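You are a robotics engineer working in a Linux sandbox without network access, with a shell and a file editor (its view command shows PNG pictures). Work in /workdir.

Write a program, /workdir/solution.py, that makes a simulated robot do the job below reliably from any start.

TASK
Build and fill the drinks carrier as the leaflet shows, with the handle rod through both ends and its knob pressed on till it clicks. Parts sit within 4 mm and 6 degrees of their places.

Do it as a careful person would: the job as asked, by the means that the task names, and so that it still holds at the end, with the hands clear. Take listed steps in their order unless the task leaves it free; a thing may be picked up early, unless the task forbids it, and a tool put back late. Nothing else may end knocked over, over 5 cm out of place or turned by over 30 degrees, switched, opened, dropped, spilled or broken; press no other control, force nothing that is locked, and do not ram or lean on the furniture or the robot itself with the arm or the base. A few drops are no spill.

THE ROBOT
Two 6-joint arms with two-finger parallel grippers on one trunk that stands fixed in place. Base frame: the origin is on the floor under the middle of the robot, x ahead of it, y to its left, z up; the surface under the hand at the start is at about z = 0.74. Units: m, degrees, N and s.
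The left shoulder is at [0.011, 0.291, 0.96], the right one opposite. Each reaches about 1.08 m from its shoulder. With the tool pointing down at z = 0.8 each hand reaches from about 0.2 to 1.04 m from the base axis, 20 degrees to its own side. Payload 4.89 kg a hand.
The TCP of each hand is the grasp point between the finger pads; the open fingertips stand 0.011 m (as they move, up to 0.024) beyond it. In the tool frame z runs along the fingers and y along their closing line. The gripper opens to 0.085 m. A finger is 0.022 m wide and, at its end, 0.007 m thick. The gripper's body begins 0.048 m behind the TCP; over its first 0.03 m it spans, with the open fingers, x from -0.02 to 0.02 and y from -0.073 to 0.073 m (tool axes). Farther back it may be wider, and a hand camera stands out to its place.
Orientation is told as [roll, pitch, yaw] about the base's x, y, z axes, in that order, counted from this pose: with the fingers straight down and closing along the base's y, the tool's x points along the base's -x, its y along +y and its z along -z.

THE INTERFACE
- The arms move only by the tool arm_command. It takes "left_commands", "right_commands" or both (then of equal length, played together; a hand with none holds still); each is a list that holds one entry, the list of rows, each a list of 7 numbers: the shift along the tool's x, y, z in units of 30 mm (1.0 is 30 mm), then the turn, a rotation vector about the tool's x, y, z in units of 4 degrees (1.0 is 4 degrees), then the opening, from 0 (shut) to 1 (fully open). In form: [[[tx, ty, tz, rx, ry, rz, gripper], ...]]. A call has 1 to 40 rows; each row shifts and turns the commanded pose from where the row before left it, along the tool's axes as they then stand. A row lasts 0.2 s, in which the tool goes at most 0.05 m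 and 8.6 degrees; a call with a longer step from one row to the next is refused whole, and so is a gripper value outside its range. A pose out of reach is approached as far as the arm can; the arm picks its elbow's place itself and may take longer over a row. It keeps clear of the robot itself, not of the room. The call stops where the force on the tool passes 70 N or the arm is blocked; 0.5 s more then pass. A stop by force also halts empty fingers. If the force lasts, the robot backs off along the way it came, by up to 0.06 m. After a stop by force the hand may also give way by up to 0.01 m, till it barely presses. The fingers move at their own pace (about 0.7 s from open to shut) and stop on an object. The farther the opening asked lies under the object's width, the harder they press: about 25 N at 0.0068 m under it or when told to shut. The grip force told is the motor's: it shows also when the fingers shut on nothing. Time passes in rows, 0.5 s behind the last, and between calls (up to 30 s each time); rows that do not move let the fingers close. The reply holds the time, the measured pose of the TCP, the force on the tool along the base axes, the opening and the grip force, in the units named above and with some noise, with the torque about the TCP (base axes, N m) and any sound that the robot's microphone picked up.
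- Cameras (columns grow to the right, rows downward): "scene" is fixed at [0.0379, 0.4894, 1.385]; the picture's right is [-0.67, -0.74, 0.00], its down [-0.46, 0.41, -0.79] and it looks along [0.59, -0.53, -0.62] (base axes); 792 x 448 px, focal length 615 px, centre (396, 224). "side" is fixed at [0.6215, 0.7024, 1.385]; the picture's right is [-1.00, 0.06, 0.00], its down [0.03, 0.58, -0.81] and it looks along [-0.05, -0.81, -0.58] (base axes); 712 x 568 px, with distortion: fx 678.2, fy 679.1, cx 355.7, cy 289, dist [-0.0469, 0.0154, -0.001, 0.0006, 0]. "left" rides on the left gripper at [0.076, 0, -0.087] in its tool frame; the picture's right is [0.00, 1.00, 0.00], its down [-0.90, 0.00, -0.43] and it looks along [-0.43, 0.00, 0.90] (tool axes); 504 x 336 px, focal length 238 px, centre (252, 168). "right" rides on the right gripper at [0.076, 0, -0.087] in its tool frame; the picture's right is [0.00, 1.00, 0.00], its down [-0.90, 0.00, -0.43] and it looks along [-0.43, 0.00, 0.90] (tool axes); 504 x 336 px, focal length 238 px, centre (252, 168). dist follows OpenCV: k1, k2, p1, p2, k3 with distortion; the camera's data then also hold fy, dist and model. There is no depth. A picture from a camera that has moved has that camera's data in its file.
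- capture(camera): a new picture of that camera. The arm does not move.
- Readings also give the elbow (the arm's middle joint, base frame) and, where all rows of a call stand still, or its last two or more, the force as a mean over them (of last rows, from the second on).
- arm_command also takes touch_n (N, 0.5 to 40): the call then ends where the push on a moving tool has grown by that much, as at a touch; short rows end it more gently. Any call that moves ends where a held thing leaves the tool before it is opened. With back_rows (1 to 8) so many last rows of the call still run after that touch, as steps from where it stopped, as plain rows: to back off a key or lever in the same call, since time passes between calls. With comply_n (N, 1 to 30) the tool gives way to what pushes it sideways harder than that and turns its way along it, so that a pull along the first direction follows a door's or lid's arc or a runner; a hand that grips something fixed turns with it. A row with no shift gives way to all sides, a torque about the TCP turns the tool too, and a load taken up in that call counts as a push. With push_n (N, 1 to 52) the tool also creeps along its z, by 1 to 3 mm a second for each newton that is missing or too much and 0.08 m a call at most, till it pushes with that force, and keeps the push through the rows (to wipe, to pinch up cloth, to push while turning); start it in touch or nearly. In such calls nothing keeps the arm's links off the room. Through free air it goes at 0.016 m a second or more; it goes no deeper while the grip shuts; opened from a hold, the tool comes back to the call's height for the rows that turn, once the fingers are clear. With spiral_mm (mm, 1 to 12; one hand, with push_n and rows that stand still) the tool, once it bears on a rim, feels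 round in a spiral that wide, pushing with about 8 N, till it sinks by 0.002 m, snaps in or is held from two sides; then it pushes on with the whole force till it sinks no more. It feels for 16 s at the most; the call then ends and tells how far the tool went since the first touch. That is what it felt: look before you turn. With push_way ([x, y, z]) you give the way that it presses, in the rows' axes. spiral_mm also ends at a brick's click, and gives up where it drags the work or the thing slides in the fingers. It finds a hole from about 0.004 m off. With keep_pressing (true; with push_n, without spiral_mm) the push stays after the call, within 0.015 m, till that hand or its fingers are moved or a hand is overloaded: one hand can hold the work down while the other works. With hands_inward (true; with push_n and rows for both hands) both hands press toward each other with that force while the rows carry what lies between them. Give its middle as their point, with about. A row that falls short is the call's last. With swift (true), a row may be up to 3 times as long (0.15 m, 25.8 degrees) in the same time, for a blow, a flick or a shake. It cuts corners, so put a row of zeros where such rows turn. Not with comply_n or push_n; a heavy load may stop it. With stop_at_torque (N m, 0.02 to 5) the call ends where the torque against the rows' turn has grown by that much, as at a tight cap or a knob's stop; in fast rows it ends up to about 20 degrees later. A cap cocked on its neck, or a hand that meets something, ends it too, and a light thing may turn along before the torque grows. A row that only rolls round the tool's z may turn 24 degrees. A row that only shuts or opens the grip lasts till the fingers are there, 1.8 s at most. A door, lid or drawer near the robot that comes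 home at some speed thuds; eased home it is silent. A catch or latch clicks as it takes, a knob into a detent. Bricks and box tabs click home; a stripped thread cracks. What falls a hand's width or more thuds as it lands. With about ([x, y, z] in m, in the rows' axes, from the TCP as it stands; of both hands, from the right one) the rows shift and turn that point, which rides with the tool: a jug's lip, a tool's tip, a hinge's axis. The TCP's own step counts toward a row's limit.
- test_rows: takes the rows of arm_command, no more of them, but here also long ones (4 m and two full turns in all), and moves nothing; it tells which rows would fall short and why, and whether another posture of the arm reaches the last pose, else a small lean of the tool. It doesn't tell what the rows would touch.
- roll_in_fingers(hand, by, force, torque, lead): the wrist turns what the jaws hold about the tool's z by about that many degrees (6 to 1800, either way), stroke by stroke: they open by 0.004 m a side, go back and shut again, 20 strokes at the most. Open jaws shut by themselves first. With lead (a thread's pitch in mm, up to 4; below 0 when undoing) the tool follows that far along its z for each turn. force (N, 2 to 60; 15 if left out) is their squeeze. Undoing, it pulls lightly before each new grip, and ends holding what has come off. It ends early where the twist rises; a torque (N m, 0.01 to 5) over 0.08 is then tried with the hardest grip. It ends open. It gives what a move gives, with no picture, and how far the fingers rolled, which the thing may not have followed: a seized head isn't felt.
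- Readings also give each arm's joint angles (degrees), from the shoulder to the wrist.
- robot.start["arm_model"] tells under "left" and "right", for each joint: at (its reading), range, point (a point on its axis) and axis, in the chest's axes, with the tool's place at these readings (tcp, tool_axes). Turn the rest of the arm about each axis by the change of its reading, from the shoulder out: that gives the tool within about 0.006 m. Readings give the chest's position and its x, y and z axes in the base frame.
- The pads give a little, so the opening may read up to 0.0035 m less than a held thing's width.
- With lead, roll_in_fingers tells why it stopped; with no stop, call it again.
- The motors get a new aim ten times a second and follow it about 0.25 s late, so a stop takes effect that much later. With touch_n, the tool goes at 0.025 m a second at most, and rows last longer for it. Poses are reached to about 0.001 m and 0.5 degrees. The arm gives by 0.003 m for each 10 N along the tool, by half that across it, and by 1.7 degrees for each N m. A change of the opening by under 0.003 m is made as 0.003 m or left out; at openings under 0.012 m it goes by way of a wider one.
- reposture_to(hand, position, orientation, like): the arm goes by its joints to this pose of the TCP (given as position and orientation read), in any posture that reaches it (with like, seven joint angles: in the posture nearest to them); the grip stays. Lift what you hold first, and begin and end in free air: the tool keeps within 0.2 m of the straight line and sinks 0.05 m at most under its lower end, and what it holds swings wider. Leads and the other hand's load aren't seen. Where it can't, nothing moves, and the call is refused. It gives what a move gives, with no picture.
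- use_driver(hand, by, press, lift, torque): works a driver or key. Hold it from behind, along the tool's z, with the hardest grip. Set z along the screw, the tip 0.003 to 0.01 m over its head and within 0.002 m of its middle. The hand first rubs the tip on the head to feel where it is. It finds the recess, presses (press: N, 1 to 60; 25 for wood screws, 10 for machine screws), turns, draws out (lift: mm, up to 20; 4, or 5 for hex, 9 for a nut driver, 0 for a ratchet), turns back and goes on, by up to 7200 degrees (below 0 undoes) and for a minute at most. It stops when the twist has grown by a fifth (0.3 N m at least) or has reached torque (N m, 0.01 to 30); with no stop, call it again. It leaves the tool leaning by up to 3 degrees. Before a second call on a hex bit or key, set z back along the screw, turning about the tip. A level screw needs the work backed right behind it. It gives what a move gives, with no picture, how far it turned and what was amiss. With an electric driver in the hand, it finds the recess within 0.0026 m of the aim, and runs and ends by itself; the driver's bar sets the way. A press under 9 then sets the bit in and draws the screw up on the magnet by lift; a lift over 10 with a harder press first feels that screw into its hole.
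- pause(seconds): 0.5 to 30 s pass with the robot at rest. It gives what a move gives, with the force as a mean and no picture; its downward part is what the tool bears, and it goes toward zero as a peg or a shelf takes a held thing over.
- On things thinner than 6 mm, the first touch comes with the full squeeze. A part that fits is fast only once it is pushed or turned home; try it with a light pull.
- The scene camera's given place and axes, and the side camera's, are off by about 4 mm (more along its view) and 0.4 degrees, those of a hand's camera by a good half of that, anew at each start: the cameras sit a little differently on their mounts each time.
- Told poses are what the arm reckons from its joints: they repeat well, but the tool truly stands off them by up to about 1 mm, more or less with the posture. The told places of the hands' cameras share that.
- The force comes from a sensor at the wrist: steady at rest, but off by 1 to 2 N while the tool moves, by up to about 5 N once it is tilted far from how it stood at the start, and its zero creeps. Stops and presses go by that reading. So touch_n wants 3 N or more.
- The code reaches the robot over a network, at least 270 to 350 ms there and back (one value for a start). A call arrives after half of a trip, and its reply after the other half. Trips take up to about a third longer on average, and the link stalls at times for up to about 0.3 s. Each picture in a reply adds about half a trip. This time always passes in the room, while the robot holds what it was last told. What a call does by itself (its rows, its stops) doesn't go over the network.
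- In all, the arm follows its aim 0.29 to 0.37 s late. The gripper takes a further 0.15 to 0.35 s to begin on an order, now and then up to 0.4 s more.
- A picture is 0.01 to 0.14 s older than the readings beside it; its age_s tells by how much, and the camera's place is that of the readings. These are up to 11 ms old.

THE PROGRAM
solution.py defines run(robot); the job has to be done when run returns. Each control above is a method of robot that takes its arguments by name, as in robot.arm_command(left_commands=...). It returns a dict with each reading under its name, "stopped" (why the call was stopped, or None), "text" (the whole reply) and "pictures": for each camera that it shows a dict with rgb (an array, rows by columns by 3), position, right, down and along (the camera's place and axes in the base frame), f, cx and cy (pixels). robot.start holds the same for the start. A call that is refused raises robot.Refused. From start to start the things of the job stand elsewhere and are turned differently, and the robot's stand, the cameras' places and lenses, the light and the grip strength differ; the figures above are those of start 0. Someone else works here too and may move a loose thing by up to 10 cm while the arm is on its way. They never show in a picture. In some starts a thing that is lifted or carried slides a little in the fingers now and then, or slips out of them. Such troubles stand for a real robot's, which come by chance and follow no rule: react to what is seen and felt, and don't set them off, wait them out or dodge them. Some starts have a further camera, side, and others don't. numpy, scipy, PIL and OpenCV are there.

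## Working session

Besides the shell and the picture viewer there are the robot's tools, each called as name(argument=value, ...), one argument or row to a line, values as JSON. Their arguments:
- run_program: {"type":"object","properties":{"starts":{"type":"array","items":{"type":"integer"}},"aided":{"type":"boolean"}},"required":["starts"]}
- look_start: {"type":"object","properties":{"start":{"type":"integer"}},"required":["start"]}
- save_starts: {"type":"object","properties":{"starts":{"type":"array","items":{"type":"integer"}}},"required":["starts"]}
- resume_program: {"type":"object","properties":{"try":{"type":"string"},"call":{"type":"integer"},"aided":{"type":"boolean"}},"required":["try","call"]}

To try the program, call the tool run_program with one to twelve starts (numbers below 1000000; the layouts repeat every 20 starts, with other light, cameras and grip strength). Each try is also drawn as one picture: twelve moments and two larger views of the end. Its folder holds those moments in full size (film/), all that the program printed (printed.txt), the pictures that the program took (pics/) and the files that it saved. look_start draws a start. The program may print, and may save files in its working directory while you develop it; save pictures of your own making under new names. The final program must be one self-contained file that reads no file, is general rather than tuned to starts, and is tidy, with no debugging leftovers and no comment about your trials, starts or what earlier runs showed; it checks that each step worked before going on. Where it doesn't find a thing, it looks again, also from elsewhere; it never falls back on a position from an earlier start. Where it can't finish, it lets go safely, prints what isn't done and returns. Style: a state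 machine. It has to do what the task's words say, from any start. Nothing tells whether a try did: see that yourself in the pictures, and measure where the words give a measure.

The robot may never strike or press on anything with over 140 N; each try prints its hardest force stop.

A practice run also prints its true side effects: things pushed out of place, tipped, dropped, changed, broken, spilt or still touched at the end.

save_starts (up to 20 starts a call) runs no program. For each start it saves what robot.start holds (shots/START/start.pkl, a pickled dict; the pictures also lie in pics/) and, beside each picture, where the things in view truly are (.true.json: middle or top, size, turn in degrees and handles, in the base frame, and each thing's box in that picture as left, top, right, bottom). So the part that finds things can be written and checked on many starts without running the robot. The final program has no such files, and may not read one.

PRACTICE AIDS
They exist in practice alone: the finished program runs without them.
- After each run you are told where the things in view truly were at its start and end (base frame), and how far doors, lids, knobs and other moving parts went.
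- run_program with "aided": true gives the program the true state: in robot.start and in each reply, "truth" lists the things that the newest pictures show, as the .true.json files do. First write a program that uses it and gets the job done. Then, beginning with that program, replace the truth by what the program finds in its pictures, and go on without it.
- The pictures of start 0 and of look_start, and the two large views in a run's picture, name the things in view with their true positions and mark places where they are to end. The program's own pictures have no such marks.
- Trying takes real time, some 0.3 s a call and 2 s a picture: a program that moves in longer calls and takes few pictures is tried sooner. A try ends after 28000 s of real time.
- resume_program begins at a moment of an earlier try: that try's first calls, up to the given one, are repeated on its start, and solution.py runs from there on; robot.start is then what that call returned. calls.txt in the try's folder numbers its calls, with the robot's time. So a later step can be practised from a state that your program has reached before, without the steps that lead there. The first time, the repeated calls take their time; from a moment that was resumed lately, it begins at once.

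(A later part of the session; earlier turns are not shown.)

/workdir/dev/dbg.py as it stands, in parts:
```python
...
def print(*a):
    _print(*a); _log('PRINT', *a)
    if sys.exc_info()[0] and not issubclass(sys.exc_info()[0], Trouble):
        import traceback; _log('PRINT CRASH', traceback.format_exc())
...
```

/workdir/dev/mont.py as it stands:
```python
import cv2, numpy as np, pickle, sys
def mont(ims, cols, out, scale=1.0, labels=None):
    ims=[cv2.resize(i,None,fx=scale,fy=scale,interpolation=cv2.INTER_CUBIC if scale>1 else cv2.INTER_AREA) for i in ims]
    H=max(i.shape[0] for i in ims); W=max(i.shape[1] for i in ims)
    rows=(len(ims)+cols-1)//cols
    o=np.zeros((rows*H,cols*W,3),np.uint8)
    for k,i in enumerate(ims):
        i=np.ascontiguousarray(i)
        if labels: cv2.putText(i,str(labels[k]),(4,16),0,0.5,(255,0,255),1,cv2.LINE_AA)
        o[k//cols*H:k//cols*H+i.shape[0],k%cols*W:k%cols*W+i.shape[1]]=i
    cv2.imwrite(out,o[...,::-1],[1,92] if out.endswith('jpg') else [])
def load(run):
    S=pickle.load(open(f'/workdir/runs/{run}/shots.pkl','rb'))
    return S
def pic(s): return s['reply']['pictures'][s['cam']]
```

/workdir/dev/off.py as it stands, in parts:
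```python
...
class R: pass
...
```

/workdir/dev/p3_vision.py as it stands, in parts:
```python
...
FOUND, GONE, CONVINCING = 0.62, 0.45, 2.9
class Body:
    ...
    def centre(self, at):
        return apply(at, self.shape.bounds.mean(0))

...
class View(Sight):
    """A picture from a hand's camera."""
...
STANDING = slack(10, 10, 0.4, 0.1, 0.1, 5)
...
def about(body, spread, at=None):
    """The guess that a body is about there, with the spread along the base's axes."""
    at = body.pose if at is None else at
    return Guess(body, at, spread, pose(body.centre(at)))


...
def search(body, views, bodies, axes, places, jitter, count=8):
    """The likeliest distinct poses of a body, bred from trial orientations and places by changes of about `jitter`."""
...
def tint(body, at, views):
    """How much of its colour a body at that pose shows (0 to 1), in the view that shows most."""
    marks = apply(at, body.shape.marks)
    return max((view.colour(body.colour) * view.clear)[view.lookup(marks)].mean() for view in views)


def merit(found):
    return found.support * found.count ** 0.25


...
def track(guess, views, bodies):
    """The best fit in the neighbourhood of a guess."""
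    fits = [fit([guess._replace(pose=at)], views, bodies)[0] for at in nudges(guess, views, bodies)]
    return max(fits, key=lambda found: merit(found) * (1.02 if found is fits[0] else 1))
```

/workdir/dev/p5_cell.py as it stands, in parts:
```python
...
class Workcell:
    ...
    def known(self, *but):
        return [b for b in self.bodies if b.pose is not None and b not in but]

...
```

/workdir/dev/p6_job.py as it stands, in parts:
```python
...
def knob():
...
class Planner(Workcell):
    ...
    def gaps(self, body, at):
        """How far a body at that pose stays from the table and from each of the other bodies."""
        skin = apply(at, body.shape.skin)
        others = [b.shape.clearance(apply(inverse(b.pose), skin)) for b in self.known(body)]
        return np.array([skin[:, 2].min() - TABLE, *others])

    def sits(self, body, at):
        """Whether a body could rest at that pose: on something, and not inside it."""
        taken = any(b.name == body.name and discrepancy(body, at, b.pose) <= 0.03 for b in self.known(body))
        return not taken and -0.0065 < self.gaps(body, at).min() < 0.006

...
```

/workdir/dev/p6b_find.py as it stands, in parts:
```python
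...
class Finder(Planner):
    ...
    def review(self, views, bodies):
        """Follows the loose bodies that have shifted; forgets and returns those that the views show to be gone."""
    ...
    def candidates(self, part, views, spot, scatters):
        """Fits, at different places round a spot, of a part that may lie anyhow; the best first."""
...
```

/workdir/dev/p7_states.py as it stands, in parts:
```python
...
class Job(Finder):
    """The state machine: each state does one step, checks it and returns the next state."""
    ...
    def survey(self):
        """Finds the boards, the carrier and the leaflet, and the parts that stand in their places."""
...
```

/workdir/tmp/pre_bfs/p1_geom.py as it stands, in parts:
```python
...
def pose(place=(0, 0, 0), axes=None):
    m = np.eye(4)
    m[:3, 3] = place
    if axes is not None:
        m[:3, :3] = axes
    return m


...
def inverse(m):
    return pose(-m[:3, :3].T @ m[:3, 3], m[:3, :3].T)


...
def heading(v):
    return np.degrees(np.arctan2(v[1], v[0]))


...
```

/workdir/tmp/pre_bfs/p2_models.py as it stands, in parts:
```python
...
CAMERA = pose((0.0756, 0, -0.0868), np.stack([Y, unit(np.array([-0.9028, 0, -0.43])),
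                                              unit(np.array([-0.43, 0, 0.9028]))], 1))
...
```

View /workdir/tmp/a.jpg

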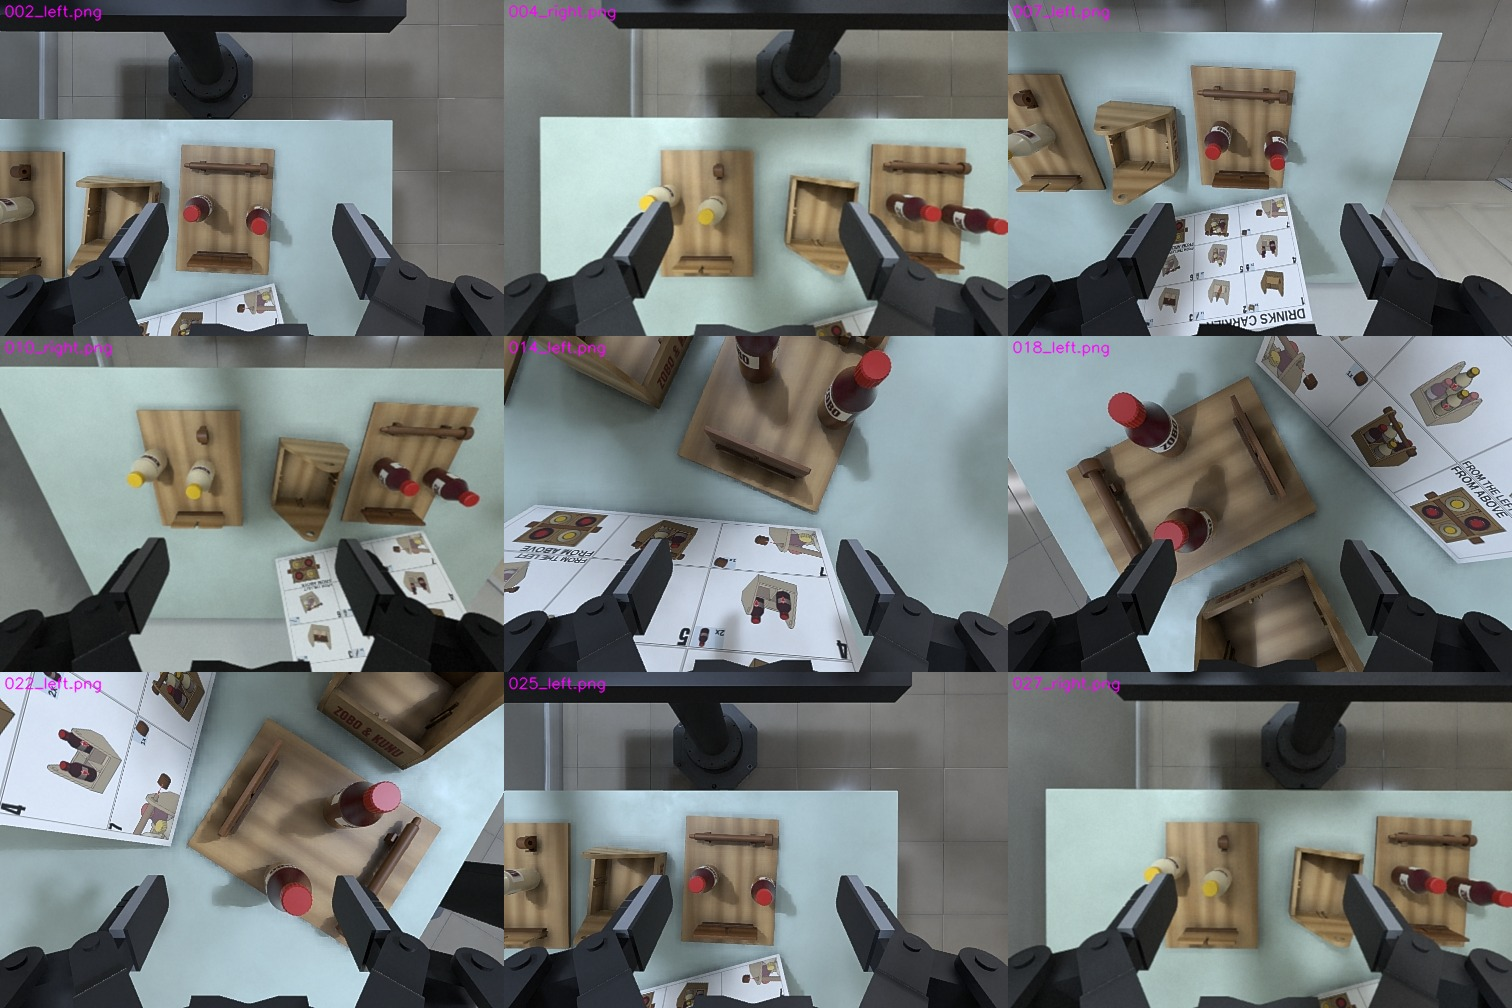

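```bash
cd /workdir/dev; cat > clean.py <<'E'
# views of a try of the clean program, from its pics folder
from off import *
import re
def cjob(run):
    s=int(re.search(r'start(\d+)',run)[1])%20; r=R(); r.start=pickle.load(open(f'/workdir/shots/{s}/start.pkl','rb')); return Job(r)
def cviews(j,run,lo=1,hi=10**9):
    out={}
    for f in sorted(glob.glob(f'/workdir/runs/{run}/pics/*.json')):
        n,h=f.split('/')[-1][:-5].split('_'); n=int(n)
        if h not in('left','right'): continue
        d=json.load(open(f)); a=j.arms[h=='right']
        C=pose(d['position'],Rotation.from_matrix(np.stack([d[k] for k in('right','down','along')],1)).as_matrix())
        a.reading=a.aim=C@inverse(CAMERA); a.focal=d['f']; a.centre=np.array([d['cx'],d['cy']])-.5
        if lo<=n<=hi:
            d['rgb']=cv2.imread(f[:-4]+'png')[...,::-1].copy(); d['position']=np.array(d['position']); out[n]=View(d,a,j.arms)
    return out
E
cat > t_240.py <<'E'
from clean import *
np.set_printoptions(precision=3,suppress=True)
run='031_start240'; j=cjob(run); V=list(cviews(j,run,1,22).values())
j.overview=lambda:V[:4]; j.look_round=lambda *a:V[4:]
c=j.credible
def cr(b,f,vs):
    if b is j.leaflet: print(len(vs),f.pose[:3,3],heading(f.pose[:3,0]),round(f.support,2),f.count,[round(float(tint(b,f.pose,[v])),2) for v in vs],j.gaps(b,f.pose).min())
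    return c(b,f,vs)
j.credible=cr
try: j.survey()
except Trouble as e: print(e)
E
python t_240.py
```

```text
4 [0.824 0.071 0.74 ] 15.287563012920915 0.82 129 [0.01, 0.0, 0.27, 0.17] 2.4960707281862504e-05
4 [ 0.518 -0.013  0.74 ] 0.4758127080583179 0.25 267 [0.7, 0.56, 0.7, 0.51] -0.004338288193998063
4 [0.824 0.071 0.74 ] 15.319358137450969 0.82 129 [0.01, 0.0, 0.28, 0.17] 4.6740567076763995e-06
4 [ 0.521 -0.002  0.74 ] 1.286994501864992 0.27 257 [0.74, 0.59, 0.67, 0.59] -0.0043313276747520835
7 [0.821 0.072 0.74 ] 15.021118352135153 0.8 264 [0.04, 0.0, 0.33, 0.21, 0.16, 0.27, 0.09] 0.00010946732395578085
7 [0.823 0.064 0.74 ] 15.018573439364378 0.74 260 [0.0, 0.0, 0.31, 0.18, 0.15, 0.19, 0.04] 0.00014801525642837987
7 [0.827 0.072 0.74 ] 16.362958295056224 0.62 262 [0.01, 0.0, 0.23, 0.19, 0.11, 0.24, 0.12] -9.599393938308776e-05
7 [ 0.505 -0.     0.74 ] -0.9702025542094462 0.25 409 [0.78, 0.63, 0.85, 0.67, 0.0, 0.45, 0.39] -0.004357918916866321
the leaflet is not to be seen
```

```bash
cd /workdir/dev; cat par.sh; cat > t_tint.py <<'E'
from clean import *
import __main__
runs=sorted({d.split('/')[-1] for d in glob.glob('/workdir/runs/0[123]*_start*') if int(d.split('/')[-1][:3])>=16 and os.path.exists(d+'/pics/010_right.png')})
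seen=set(); runs=[r for r in runs if not (r[4:] in seen or seen.add(r[4:]))]
out={}
for run in runs[int(sys.argv[1])::2]:
    j=cjob(run); V=list(cviews(j,run,1,10).values())
    if len(V)!=4: continue
    j.overview=lambda:V; j.look_round=lambda *a:[]; rec=[]
    def cr(b,f,vs):
        rec.append((b.name,f.pose,f.support,f.count,tint(b,f.pose,vs),j.sits(b,f.pose)))
        return f.support>GONE and rec[-1][4]>(.1 if b is j.leaflet else .45) and rec[-1][5]
    j.credible=cr
    try: j.survey()
    except Trouble as e: print(run,e)
    out[run]=dict(rec=rec,poses=[b.pose for b in j.bodies])
    print(run,' '.join(f"{b.name[:6]} {tint(b,b.pose,V):.2f}" for b in j.furniture+j.parts if b.pose is not None),flush=True)
    pickle.dump(out,open(f'/workdir/tmp/tint{sys.argv[1]}.pkl','wb'))
E
export OMP_NUM_THREADS=1 OPENBLAS_NUM_THREADS=1; (timeout 560 python t_tint.py 0 > ../tmp/tint0.txt 2>&1 &) ; timeout 560 python t_tint.py 1 > ../tmp/tint1.txt 2>&1; sleep 10; cat ../tmp/tint[01].txt | sort
```

```text
#!/bin/bash
export OMP_NUM_THREADS=1 OPENBLAS_NUM_THREADS=1
(python $1 0 > ../tmp/f1.txt 2>&1 &  python $1 1 > ../tmp/f2.txt 2>&1; wait); cat ../tmp/f1.txt ../tmp/f2.txt | sort -s -n -k1,1 | cut -c1-${2:-220}
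016_start100 handle 1.00 knob b 1.00 carrie 1.00 leafle 0.81 short  1.00 long d 1.00 zobo b 1.00 zobo b 1.00 kunu b 1.00 kunu b 1.00 handle 1.00 end kn 1.00
016_start103 handle 0.94 knob b 1.00 carrie 1.00 leafle 0.93 short  1.00 long d 1.00 zobo b 1.00 zobo b 1.00 kunu b 1.00 kunu b 0.75 handle 1.00 end kn 1.00
016_start106 handle 1.00 knob b 1.00 carrie 1.00 leafle 0.95 short  1.00 long d 0.89 zobo b 1.00 zobo b 1.00 kunu b 1.00 kunu b 0.86 handle 1.00 end kn 1.00
016_start109 handle 1.00 knob b 1.00 carrie 1.00 leafle 0.70 short  1.00 long d 0.97 zobo b 1.00 zobo b 1.00 kunu b 1.00 kunu b 1.00 handle 1.00 end kn 1.00
017_start101 handle 0.94 knob b 1.00 carrie 1.00 leafle 0.50 short  1.00 long d 0.99 zobo b 1.00 zobo b 1.00 kunu b 1.00 kunu b 1.00 handle 1.00 end kn 1.00
017_start104 handle 0.94 knob b 0.97 carrie 1.00 leafle 0.73 short  1.00 long d 0.93 zobo b 1.00 zobo b 1.00 kunu b 1.00 kunu b 1.00 handle 1.00 end kn 1.00
017_start107 handle 0.88 knob b 1.00 carrie 1.00 leafle 0.89 short  1.00 long d 1.00 zobo b 1.00 zobo b 1.00 kunu b 1.00 kunu b 1.00 handle 1.00 end kn 1.00
017_start110 handle 1.00 knob b 1.00 carrie 1.00 leafle 0.94 short  1.00 long d 1.00 zobo b 1.00 zobo b 1.00 kunu b 1.00 kunu b 0.94 handle 1.00 end kn 1.00
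018_start105 handle 0.87 knob b 0.84 carrie 1.00 leafle 0.61 short  1.00 long d 1.00 zobo b 1.00 zobo b 1.00 kunu b 1.00 kunu b 1.00 handle 1.00 end kn 1.00
018_start111 handle 1.00 knob b 1.00 carrie 1.00 leafle 0.68 short  1.00 long d 1.00 zobo b 1.00 zobo b 1.00 kunu b 1.00 kunu b 1.00 handle 1.00 end kn 1.00
018_start112 handle 0.94 knob b 0.97 carrie 1.00 leafle 0.70 short  1.00 long d 1.00 zobo b 1.00 zobo b 1.00 kunu b 1.00 kunu b 1.00 handle 1.00 end kn 1.00
018_start115 handle 1.00 knob b 1.00 carrie 0.97 leafle 0.69 short  1.00 long d 0.98 zobo b 1.00 zobo b 1.00 kunu b 1.00 kunu b 1.00 handle 1.00 end kn 1.00
018_start118 handle 1.00 knob b 0.90 carrie 1.00 leafle 0.73 short  1.00 long d 1.00 zobo b 1.00 zobo b 1.00 kunu b 1.00 kunu b 1.00 handle 1.00 end kn 1.00
020_start202 handle 0.99 knob b 0.93 carrie 1.00 leafle 0.99 short  1.00 long d 1.00 zobo b 1.00 zobo b 1.00 kunu b 1.00 kunu b 0.91 handle 1.00 end kn 1.00
020_start208 handle 0.99 knob b 1.00 carrie 0.99 leafle 0.71 short  1.00 long d 1.00 zobo b 1.00 zobo b 1.00 kunu b 1.00 kunu b 1.00 handle 1.00 end kn 1.00
020_start213 handle 1.00 knob b 1.00 carrie 1.00 leafle 0.94 short  1.00 long d 1.00 zobo b 1.00 zobo b 1.00 kunu b 1.00 kunu b 1.00 handle 1.00 end kn 1.00
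020_start214 handle 0.96 knob b 1.00 carrie 1.00 leafle 0.77 short  1.00 long d 1.00 zobo b 1.00 zobo b 1.00 kunu b 1.00 kunu b 1.00 handle 1.00 end kn 1.00
020_start216 handle 1.00 knob b 0.95 carrie 1.00 leafle 0.86 short  1.00 long d 0.97 zobo b 1.00 zobo b 1.00 kunu b 1.00 kunu b 1.00 handle 1.00 end kn 1.00
020_start217 handle 1.00 knob b 1.00 carrie 1.00 leafle 0.74 short  1.00 long d 0.95 zobo b 1.00 zobo b 1.00 kunu b 1.00 kunu b 1.00 handle 1.00 end kn 1.00
021_start219 handle 0.77 knob b 0.76 carrie 0.83 leafle 0.38 short  1.00 long d 1.00 zobo b 1.00 zobo b 1.00 kunu b 1.00 kunu b 1.00 handle 1.00 end kn 1.00
021_start220 handle 1.00 knob b 0.99 carrie 0.85 leafle 0.56 short  1.00 long d 1.00 zobo b 1.00 zobo b 1.00 kunu b 1.00 kunu b 1.00 handle 1.00 end kn 1.00
021_start221 handle 0.94 knob b 1.00 carrie 1.00 leafle 0.77 short  1.00 long d 0.98 zobo b 1.00 zobo b 1.00 kunu b 1.00 kunu b 1.00 handle 1.00 end kn 1.00
021_start223 handle 0.94 knob b 1.00 carrie 1.00 leafle 0.94 short  1.00 long d 0.97 zobo b 1.00 zobo b 1.00 kunu b 1.00 kunu b 1.00 handle 1.00 end kn 1.00
021_start224 handle 0.94 knob b 0.94 carrie 1.00 leafle 0.60 short  1.00 long d 0.99 zobo b 1.00 zobo b 1.00 kunu b 1.00 kunu b 1.00 handle 1.00 end kn 1.00
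021_start225 handle 0.94 knob b 0.82 carrie 1.00 leafle 0.67 short  1.00 long d 1.00 zobo b 1.00 zobo b 1.00 kunu b 1.00 kunu b 1.00 handle 1.00 end kn 1.00
021_start226 handle 1.00 knob b 1.00 carrie 1.00 leafle 0.96 short  1.00 long d 1.00 zobo b 1.00 zobo b 1.00 kunu b 1.00 kunu b 1.00 handle 1.00 end kn 1.00
022_start127 handle 0.88 knob b 1.00 carrie 1.00 leafle 0.77 short  1.00 long d 1.00 zobo b 1.00 zobo b 1.00 kunu b 1.00 kunu b 1.00 handle 1.00 end kn 1.00
022_start128 handle 1.00 knob b 1.00 carrie 1.00 leafle 0.92 short  1.00 long d 1.00 zobo b 1.00 zobo b 1.00 kunu b 1.00 kunu b 1.00 handle 1.00 end kn 1.00
022_start133 handle 1.00 knob b 1.00 carrie 1.00 leafle 0.95 short  1.00 long d 0.98 zobo b 1.00 zobo b 1.00 kunu b 1.00 kunu b 1.00 handle 1.00 end kn 1.00
022_start134 handle 0.95 knob b 1.00 carrie 1.00 leafle 0.74 short  1.00 long d 1.00 zobo b 1.00 zobo b 1.00 kunu b 1.00 kunu b 1.00 handle 1.00 end kn 1.00
022_start136 handle 1.00 knob b 1.00 carrie 1.00 leafle 0.95 short  1.00 long d 1.00 zobo b 1.00 zobo b 1.00 kunu b 1.00 kunu b 1.00 handle 1.00 end kn 1.00
022_start137 handle 1.00 knob b 1.00 carrie 1.00 leafle 0.74 short  1.00 long d 0.87 zobo b 1.00 zobo b 1.00 kunu b 1.00 kunu b 1.00 handle 1.00 end kn 1.00
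031_start229 handle 0.99 knob b 1.00 carrie 1.00 leafle 0.63 short  1.00 long d 0.99 zobo b 1.00 zobo b 1.00 kunu b 1.00 kunu b 1.00 handle 1.00 end kn 1.00
031_start230 handle 1.00 knob b 0.93 carrie 0.97 leafle 0.82 short  1.00 long d 1.00 zobo b 1.00 zobo b 1.00 kunu b 1.00 kunu b 1.00 handle 1.00 end kn 1.00
031_start231 handle 1.00 knob b 1.00 carrie 1.00 leafle 0.75 short  1.00 long d 0.80 zobo b 1.00 zobo b 1.00 kunu b 1.00 kunu b 1.00 handle 1.00 end kn 1.00
031_start232 handle 0.94 knob b 1.00 carrie 1.00 leafle 0.75 short  1.00 long d 0.99 zobo b 1.00 zobo b 1.00 kunu b 1.00 kunu b 1.00 handle 1.00 end kn 1.00
031_start238 handle 1.00 knob b 0.88 carrie 1.00 leafle 0.73 short  1.00 long d 0.99 zobo b 1.00 zobo b 1.00 kunu b 0.89 kunu b 1.00 handle 1.00 end kn 1.00
031_start240 handle 1.00 knob b 1.00 carrie 0.99 leafle 0.27 short  1.00 long d 1.00 zobo b 1.00 zobo b 1.00 kunu b 1.00 kunu b 1.00 handle 1.00 end kn 1.00
031_start242 handle 1.00 knob b 0.98 carrie 1.00 leafle 0.94 short  1.00 long d 0.99 zobo b 1.00 zobo b 1.00 kunu b 0.60 kunu b 0.81 handle 1.00 end kn 0.98
031_start245 handle 0.99 knob b 0.91 carrie 1.00 leafle 0.78 short  1.00 long d 0.94 zobo b 1.00 zobo b 1.00 kunu b 1.00 kunu b 1.00 handle 1.00 end kn 1.00
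```

```bash
cd /workdir/dev; python - <<'E'
from mont import *
import glob
fs=sorted(glob.glob('/workdir/runs/031_start242/pics/*.png')); print(len(fs))
fs=fs[-66:-6]
mont([cv2.imread(f)[...,::-1] for f in fs],8,'/workdir/tmp/a.jpg',.48,[f.split('/')[-1][:-4] for f in fs])
E
```

```text
167
```

View /workdir/tmp/a.jpg

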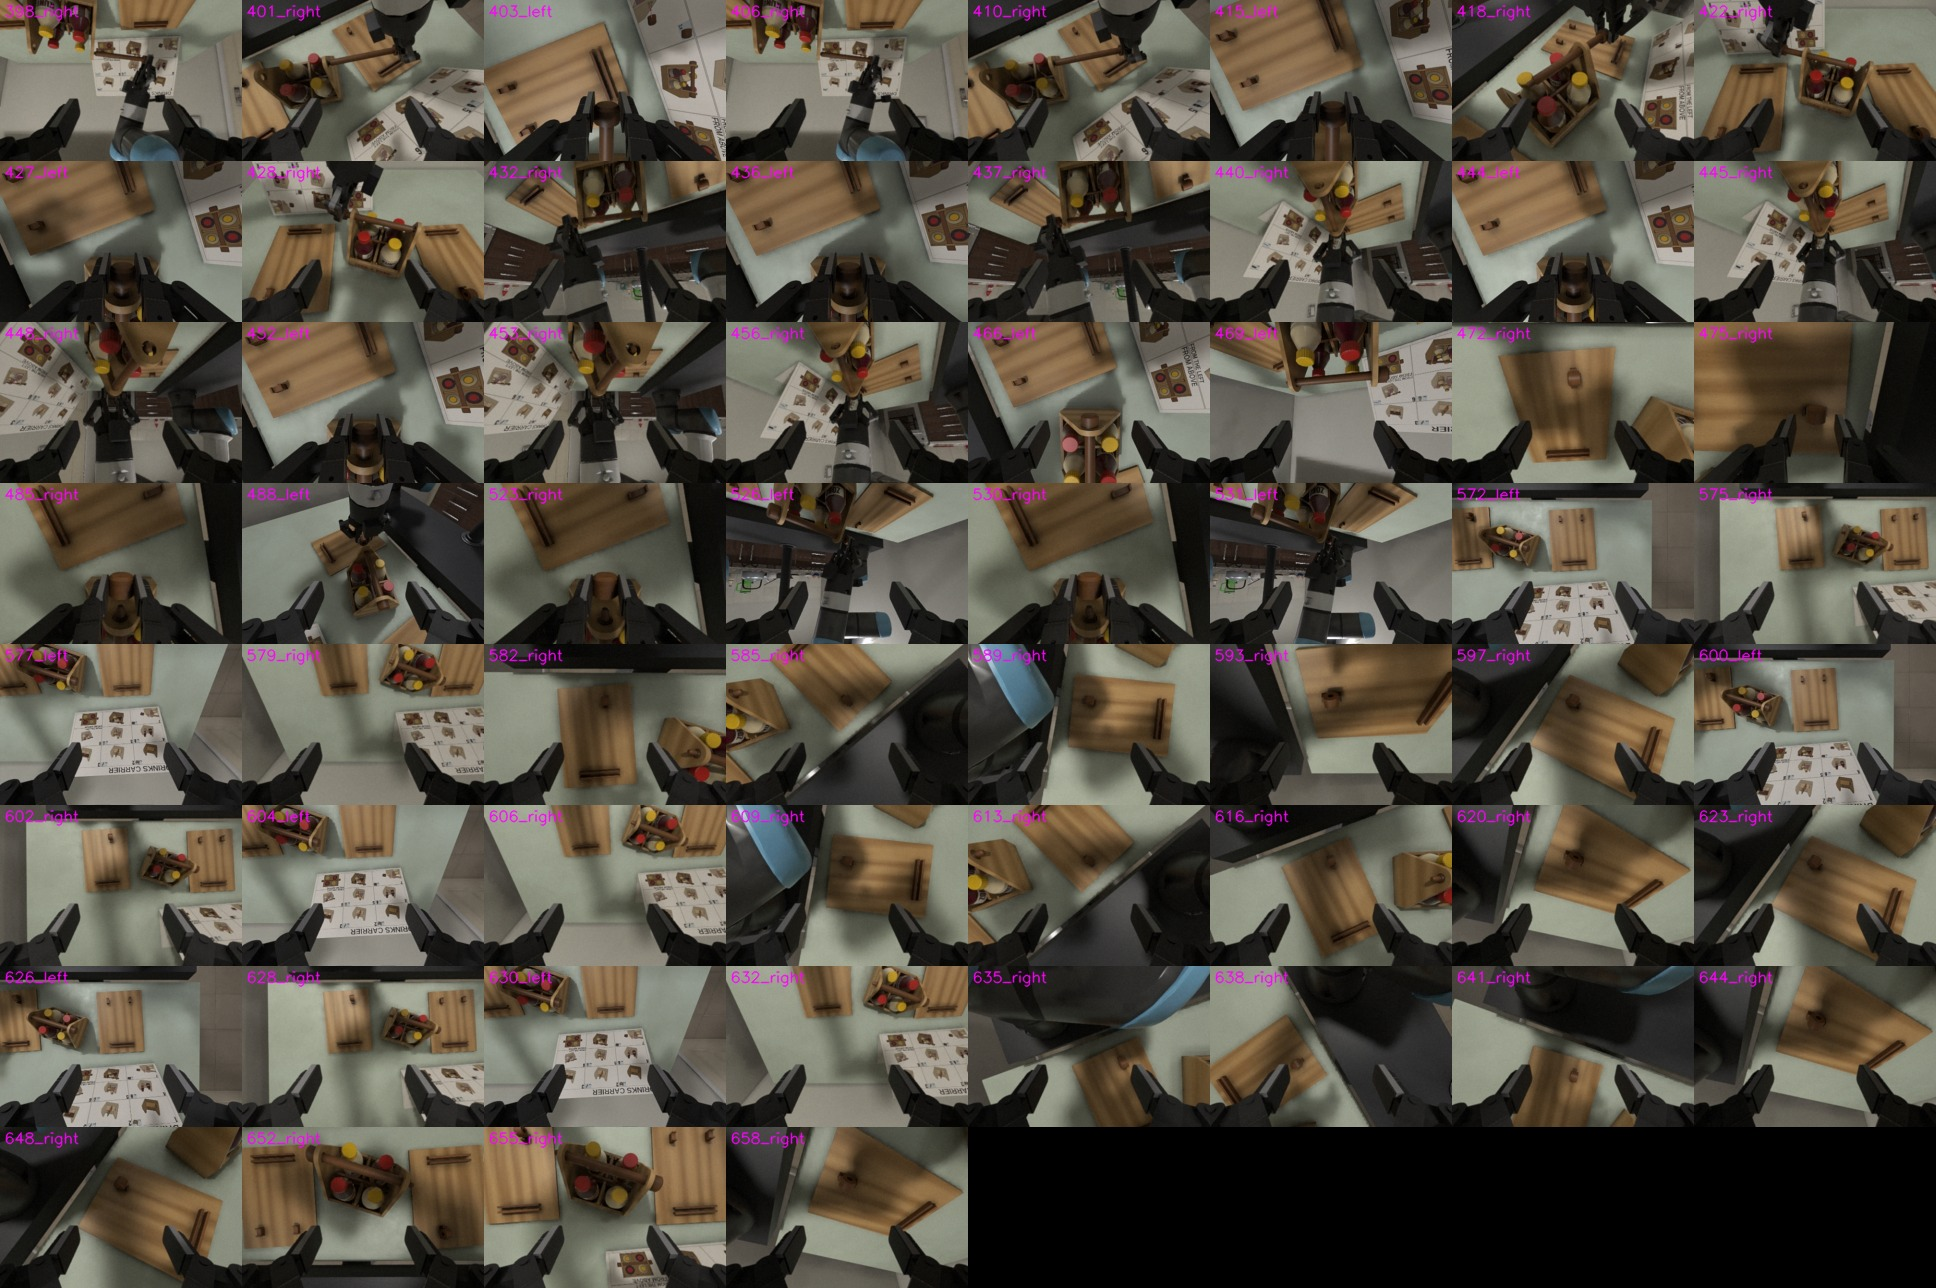

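```bash
cd /workdir/dev; cat > t_242.py <<'E'
from clean import *
np.set_printoptions(precision=4,suppress=True)
run='031_start242'; j=cjob(run)
V=list(cviews(j,run,1,10).values()); j.overview=lambda:V; j.look_round=lambda *a:[]; j.survey(); home=j.knob.pose
for p in j.parts: p.pose=None
W=cviews(j,run,470,700); k=j.knob
j.review([W[n] for n in (572,575,577,579)],j.furniture); print(j.knob_board.pose[:3,3], k.centre(home))
for ns in ([472],[472,475],[593,597,582,585,589],[620,623,609,613,616],[644,648,635,638,641],[658]):
    vs=[W[n] for n in ns]; f=track(about(k,STANDING,home),vs,j.known()); print(ns,k.centre(f.pose),round(f.support,2),f.count,round(merit(f),2))
    if len(ns)==5:
        k.places=[home]
        for f in j.candidates(k,vs,k.centre(f.pose),(0.004,0.012))[:1]: print('   cand',k.centre(f.pose),f.pose[:3,2],round(f.support,2),f.count,round(merit(f),2))
ims=[W[n].rgb for n in (485,488,523,526,530,531)]+[W[n].rgb for n in sorted(W) if n>658]
print([n for n in sorted(W) if n>658])
mont([(255*(i/255.)**.6).astype(np.uint8) for i in ims],3,'/workdir/tmp/a.jpg',1.2)
E
python t_242.py; sed -n 470,560p ../runs/031_start242/calls.txt | awk '{printf "%s:%s%s ",$1,$2,substr($4,1,1)}'
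```

```text
[ 0.3696 -0.291   0.74  ] [ 0.2678 -0.2678  0.771 ]
[472] [ 0.2642 -0.2701  0.771 ] 0.78 63 2.21
[472, 475] [ 0.2659 -0.27    0.7708] 0.59 123 1.95
[593, 597, 582, 585, 589] [ 0.2673 -0.2676  0.7708] 0.5 376 2.22
   cand [ 0.2673 -0.2679  0.7705] [-0.0909  0.9955 -0.0252] 0.5 379 2.23
[620, 623, 609, 613, 616] [ 0.2661 -0.268   0.7709] 0.49 376 2.15
   cand [ 0.2664 -0.2691  0.7713] [-0.0823  0.9922 -0.0933] 0.53 382 2.32
[644, 648, 635, 638, 641] [ 0.2667 -0.2674  0.7709] 0.52 363 2.28
   cand [ 0.2666 -0.2684  0.7702] [-0.0833  0.9961 -0.0278] 0.55 339 2.34
[658] [ 0.2656 -0.2676  0.771 ] 0.63 99 1.98
[661, 664, 673, 674]
470:1045.3t 471:1049.5a 472:1049.8c 473:1052.2a 474:1053.6a 475:1055.0a 476:1055.3c 477:1055.8c 478:1058.0a 479:1059.4a 480:1060.7a 481:1062.9a 482:1064.2a 483:1065.6a 484:1067.0a 485:1068.9a 486:1074.2a 487:1075.5a 488:1076.9a 489:1078.3a 490:1083.4a 491:1086.1a 492:1087.7a 493:1089.2a 494:1090.8a 495:1092.5a 496:1094.0a 497:1095.6a 498:1097.1a 499:1098.7a 500:1100.2a 501:1101.8a 502:1103.4a 503:1105.0a 504:1106.6a 505:1108.0a 506:1109.5a 507:1111.8a 508:1113.3a 509:1115.3a 510:1120.0a 511:1125.4a 512:1126.9a 513:1130.0a 514:1132.2a 515:1137.7a 516:1138.0c 517:1139.9a 518:1144.8a 519:1145.1c 520:1147.7a 521:1148.0c 522:1150.6a 523:1151.0c 524:1153.4t 525:1156.0a 526:1156.3c 527:1157.0t 528:1163.4a 529:1163.8c 530:1164.5t 531:1173.5a 532:1175.6a 533:1176.0c 534:1186.4t 535:1191.3a 536:1191.7c 537:1192.3t 538:1192.6t 539:1197.4a 540:1197.7c 541:1206.1a 542:1208.4a 543:1208.7c 544:1212.9a 545:1213.3c 546:1215.8a 547:1216.2c 548:1218.7a 549:1219.1c 550:1220.4t 551:1224.8a 552:1225.1c 553:1225.9t 554:1234.8a 555:1236.8a 556:1237.2c 557:1237.8t 558:1244.8a 559:1245.1c 560:1256.1t 
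```

View /workdir/tmp/a.jpg

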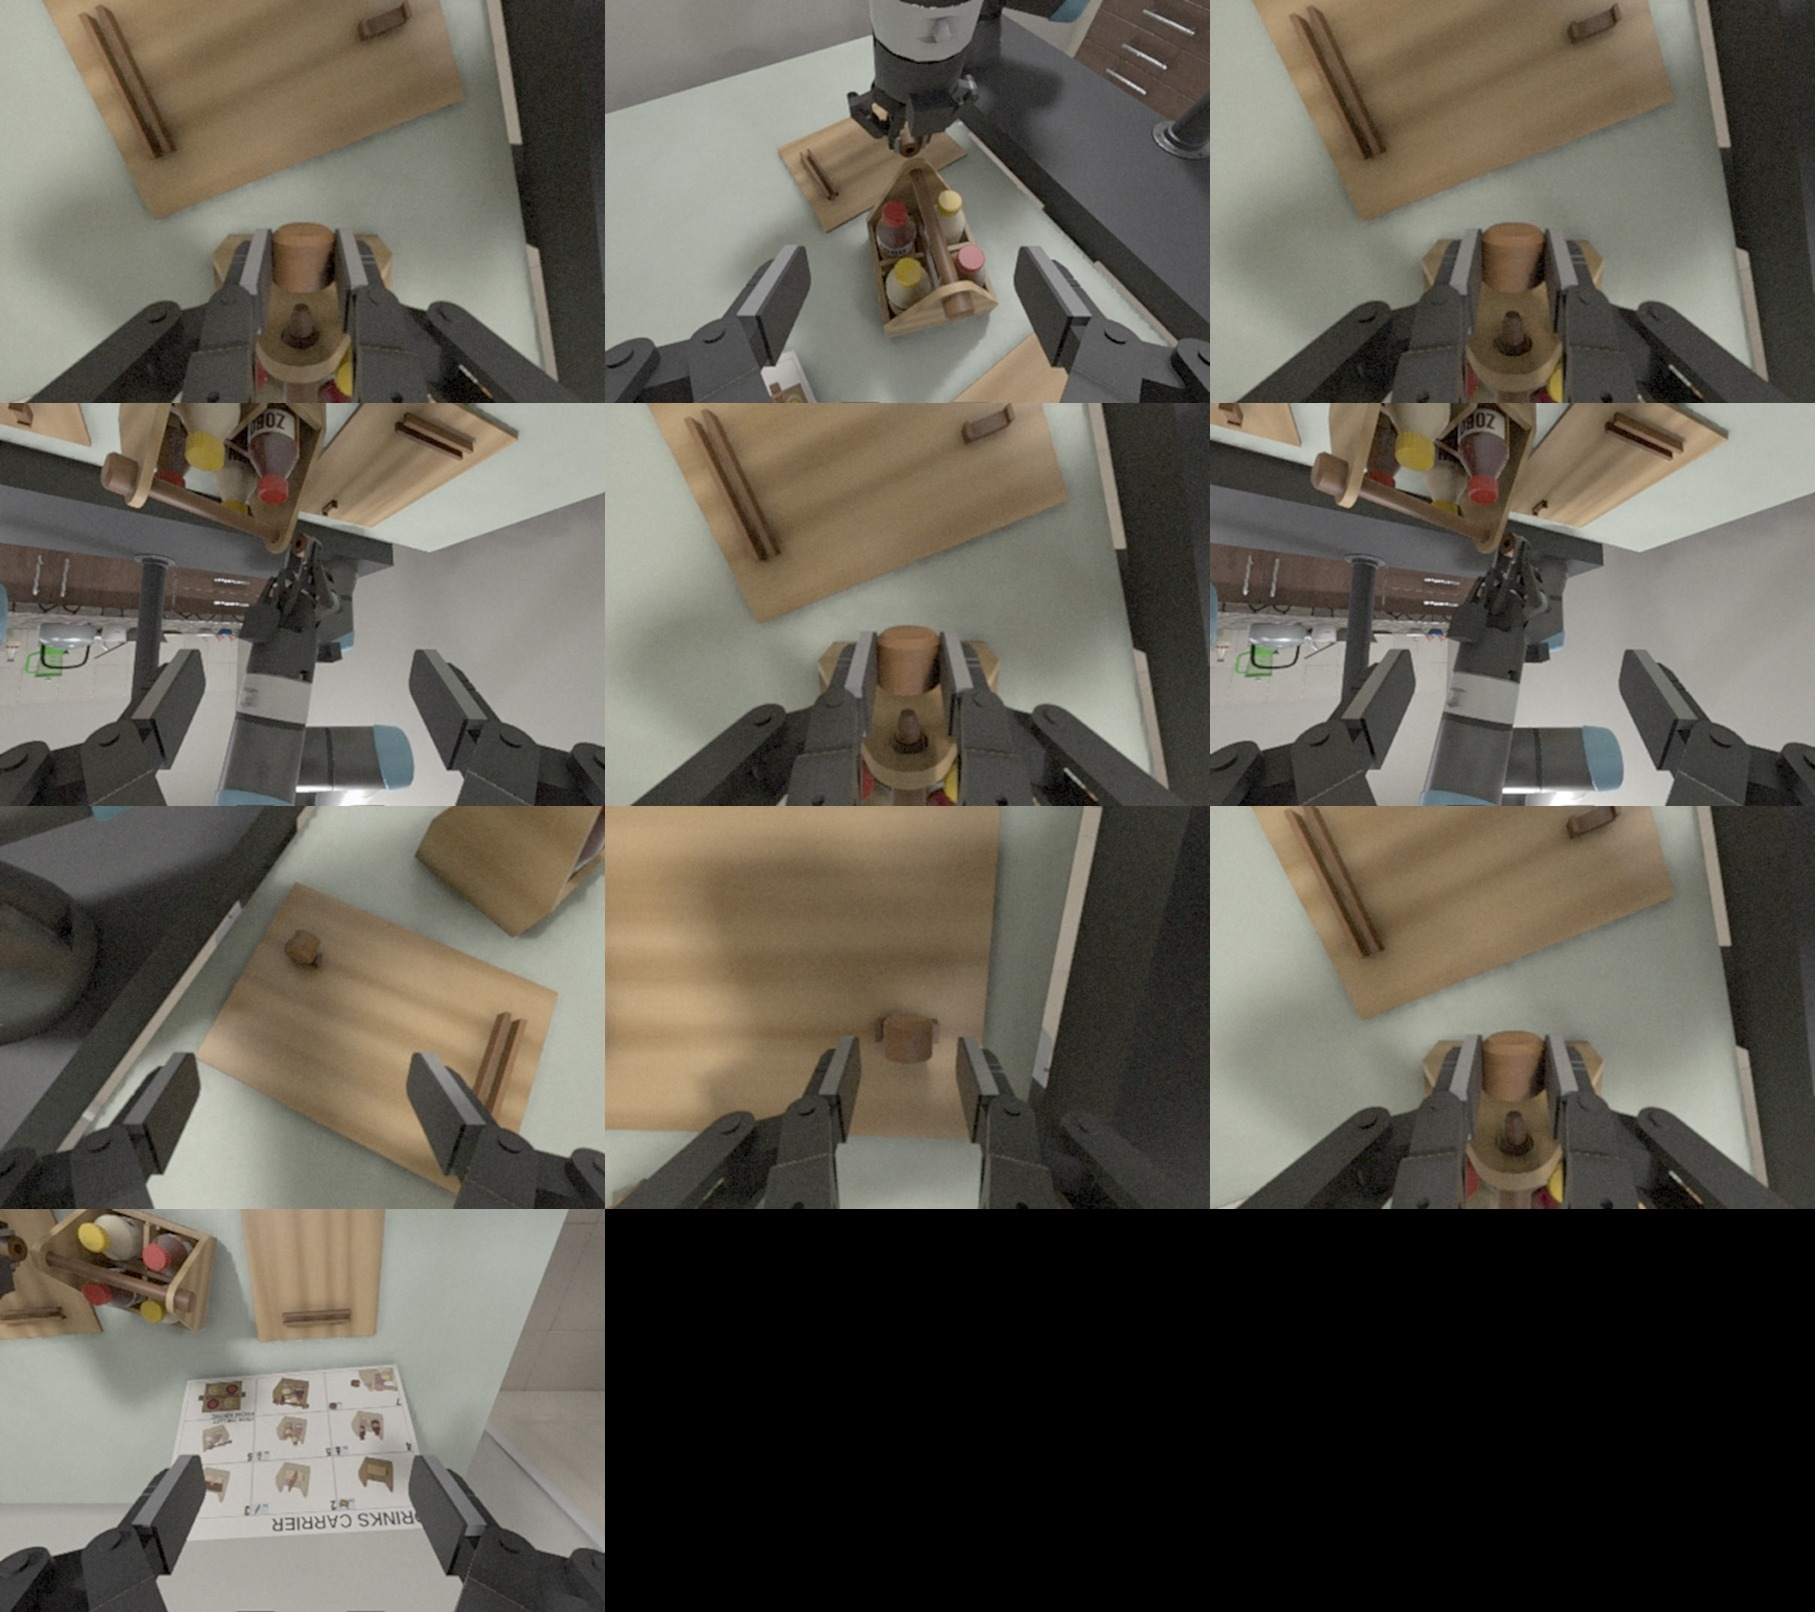

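```bash
cd /workdir/dev; cat > t_tint2.py <<'E'
from clean import *
D={**pickle.load(open('../tmp/tint0.pkl','rb')),**pickle.load(open('../tmp/tint1.pkl','rb'))}
j=cjob('031_start240'); T={}; F={}
for run,d in D.items():
    for name,at,sup,cnt,t,sits in d['rec']:
        e=min(np.linalg.norm((p-at)[:3,3]) for b,p in zip(j.bodies,d['poses']) if b.name==name and p is not None)
        (T if e<.005 else F if e>.03 else {}).setdefault(name,[]).append((round(float(sup),2),round(float(t),2),cnt,bool(sits)))
for n in T:
    print(n,'true low support',sorted(T[n])[:3],'low tint',sorted(T[n],key=lambda r:r[1])[:3]); print('    false',sorted([f for f in F.get(n,[]) if f[3]],reverse=True)[:8])
E
python t_tint2.py; grep -n "not where" -B3 -A12 ../runs/031_start229/printed.txt | head; python - <<'E'
from mont import *
import glob
fs=sorted(glob.glob('/workdir/runs/031_start229/pics/*.png')); print(len(fs))
fs=fs[-24:]
mont([cv2.imread(f)[...,::-1] for f in fs],5,'/workdir/tmp/a.jpg',.7,[f.split('/')[-1][:-4] for f in fs])
E
```

```text
handle board true low support [(0.46, 1.0, 1620, True), (0.58, 1.0, 1570, True), (0.58, 1.0, 1806, True)] low tint [(0.72, 0.77, 1901, True), (0.72, 0.77, 1900, True), (0.68, 0.79, 1900, True)]
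    false [(0.49, 0.74, 1706, True), (0.49, 0.69, 1695, True), (0.48, 0.69, 1618, True), (0.47, 0.75, 1712, True), (0.47, 0.75, 1687, True), (0.47, 0.75, 1579, True), (0.47, 0.74, 1706, True), (0.46, 0.75, 1714, True)]
knob board true low support [(0.43, 0.98, 1586, True), (0.57, 1.0, 1681, True), (0.58, 0.88, 1348, True)] low tint [(0.6, 0.73, 1657, True), (0.64, 0.76, 1630, True), (0.64, 0.76, 1630, True)]
    false [(0.39, 0.75, 1752, True)]
carrier true low support [(0.44, 1.0, 1996, True), (0.45, 1.0, 2392, True), (0.46, 1.0, 2267, True)] low tint [(0.8, 0.83, 2419, True), (0.73, 0.84, 2417, True), (0.76, 0.85, 1894, True)]
    false []
leaflet true low support [(0.54, 0.94, 178, True), (0.58, 0.72, 178, True), (0.61, 0.73, 209, True)] low tint [(0.82, 0.27, 129, True), (0.82, 0.28, 129, True), (0.82, 0.37, 172, True)]
    false [(0.7, 0.56, 174, True), (0.67, 0.75, 239, True), (0.57, 0.57, 160, True), (0.54, 0.46, 246, True), (0.27, 0.74, 257, True), (0.25, 0.81, 277, True), (0.25, 0.7, 267, True)]
zobo bottle true low support [(0.48, 1.0, 470, True), (0.51, 1.0, 467, True), (0.52, 1.0, 435, True)] low tint [(0.69, 1.0, 520, True), (0.67, 1.0, 524, True), (0.69, 1.0, 521, True)]
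    false [(0.91, 0.0, 538, True), (0.91, 0.0, 535, True), (0.9, 0.0, 534, True), (0.9, 0.0, 534, True), (0.9, 0.0, 432, True), (0.9, 0.0, 432, True), (0.86, 0.0, 537, True), (0.86, 0.0, 535, True)]
kunu bottle true low support [(0.52, 1.0, 239, False), (0.59, 1.0, 404, True), (0.59, 1.0, 405, True)] low tint [(0.73, 0.59, 185, False), (0.7, 0.6, 309, True), (0.7, 0.6, 311, True)]
    false [(0.5, 0.0, 109, True), (0.24, 0.0, 141, True)]
1:fetch: the end knob is not where it was
2-The carrier is built and filled.
131
```

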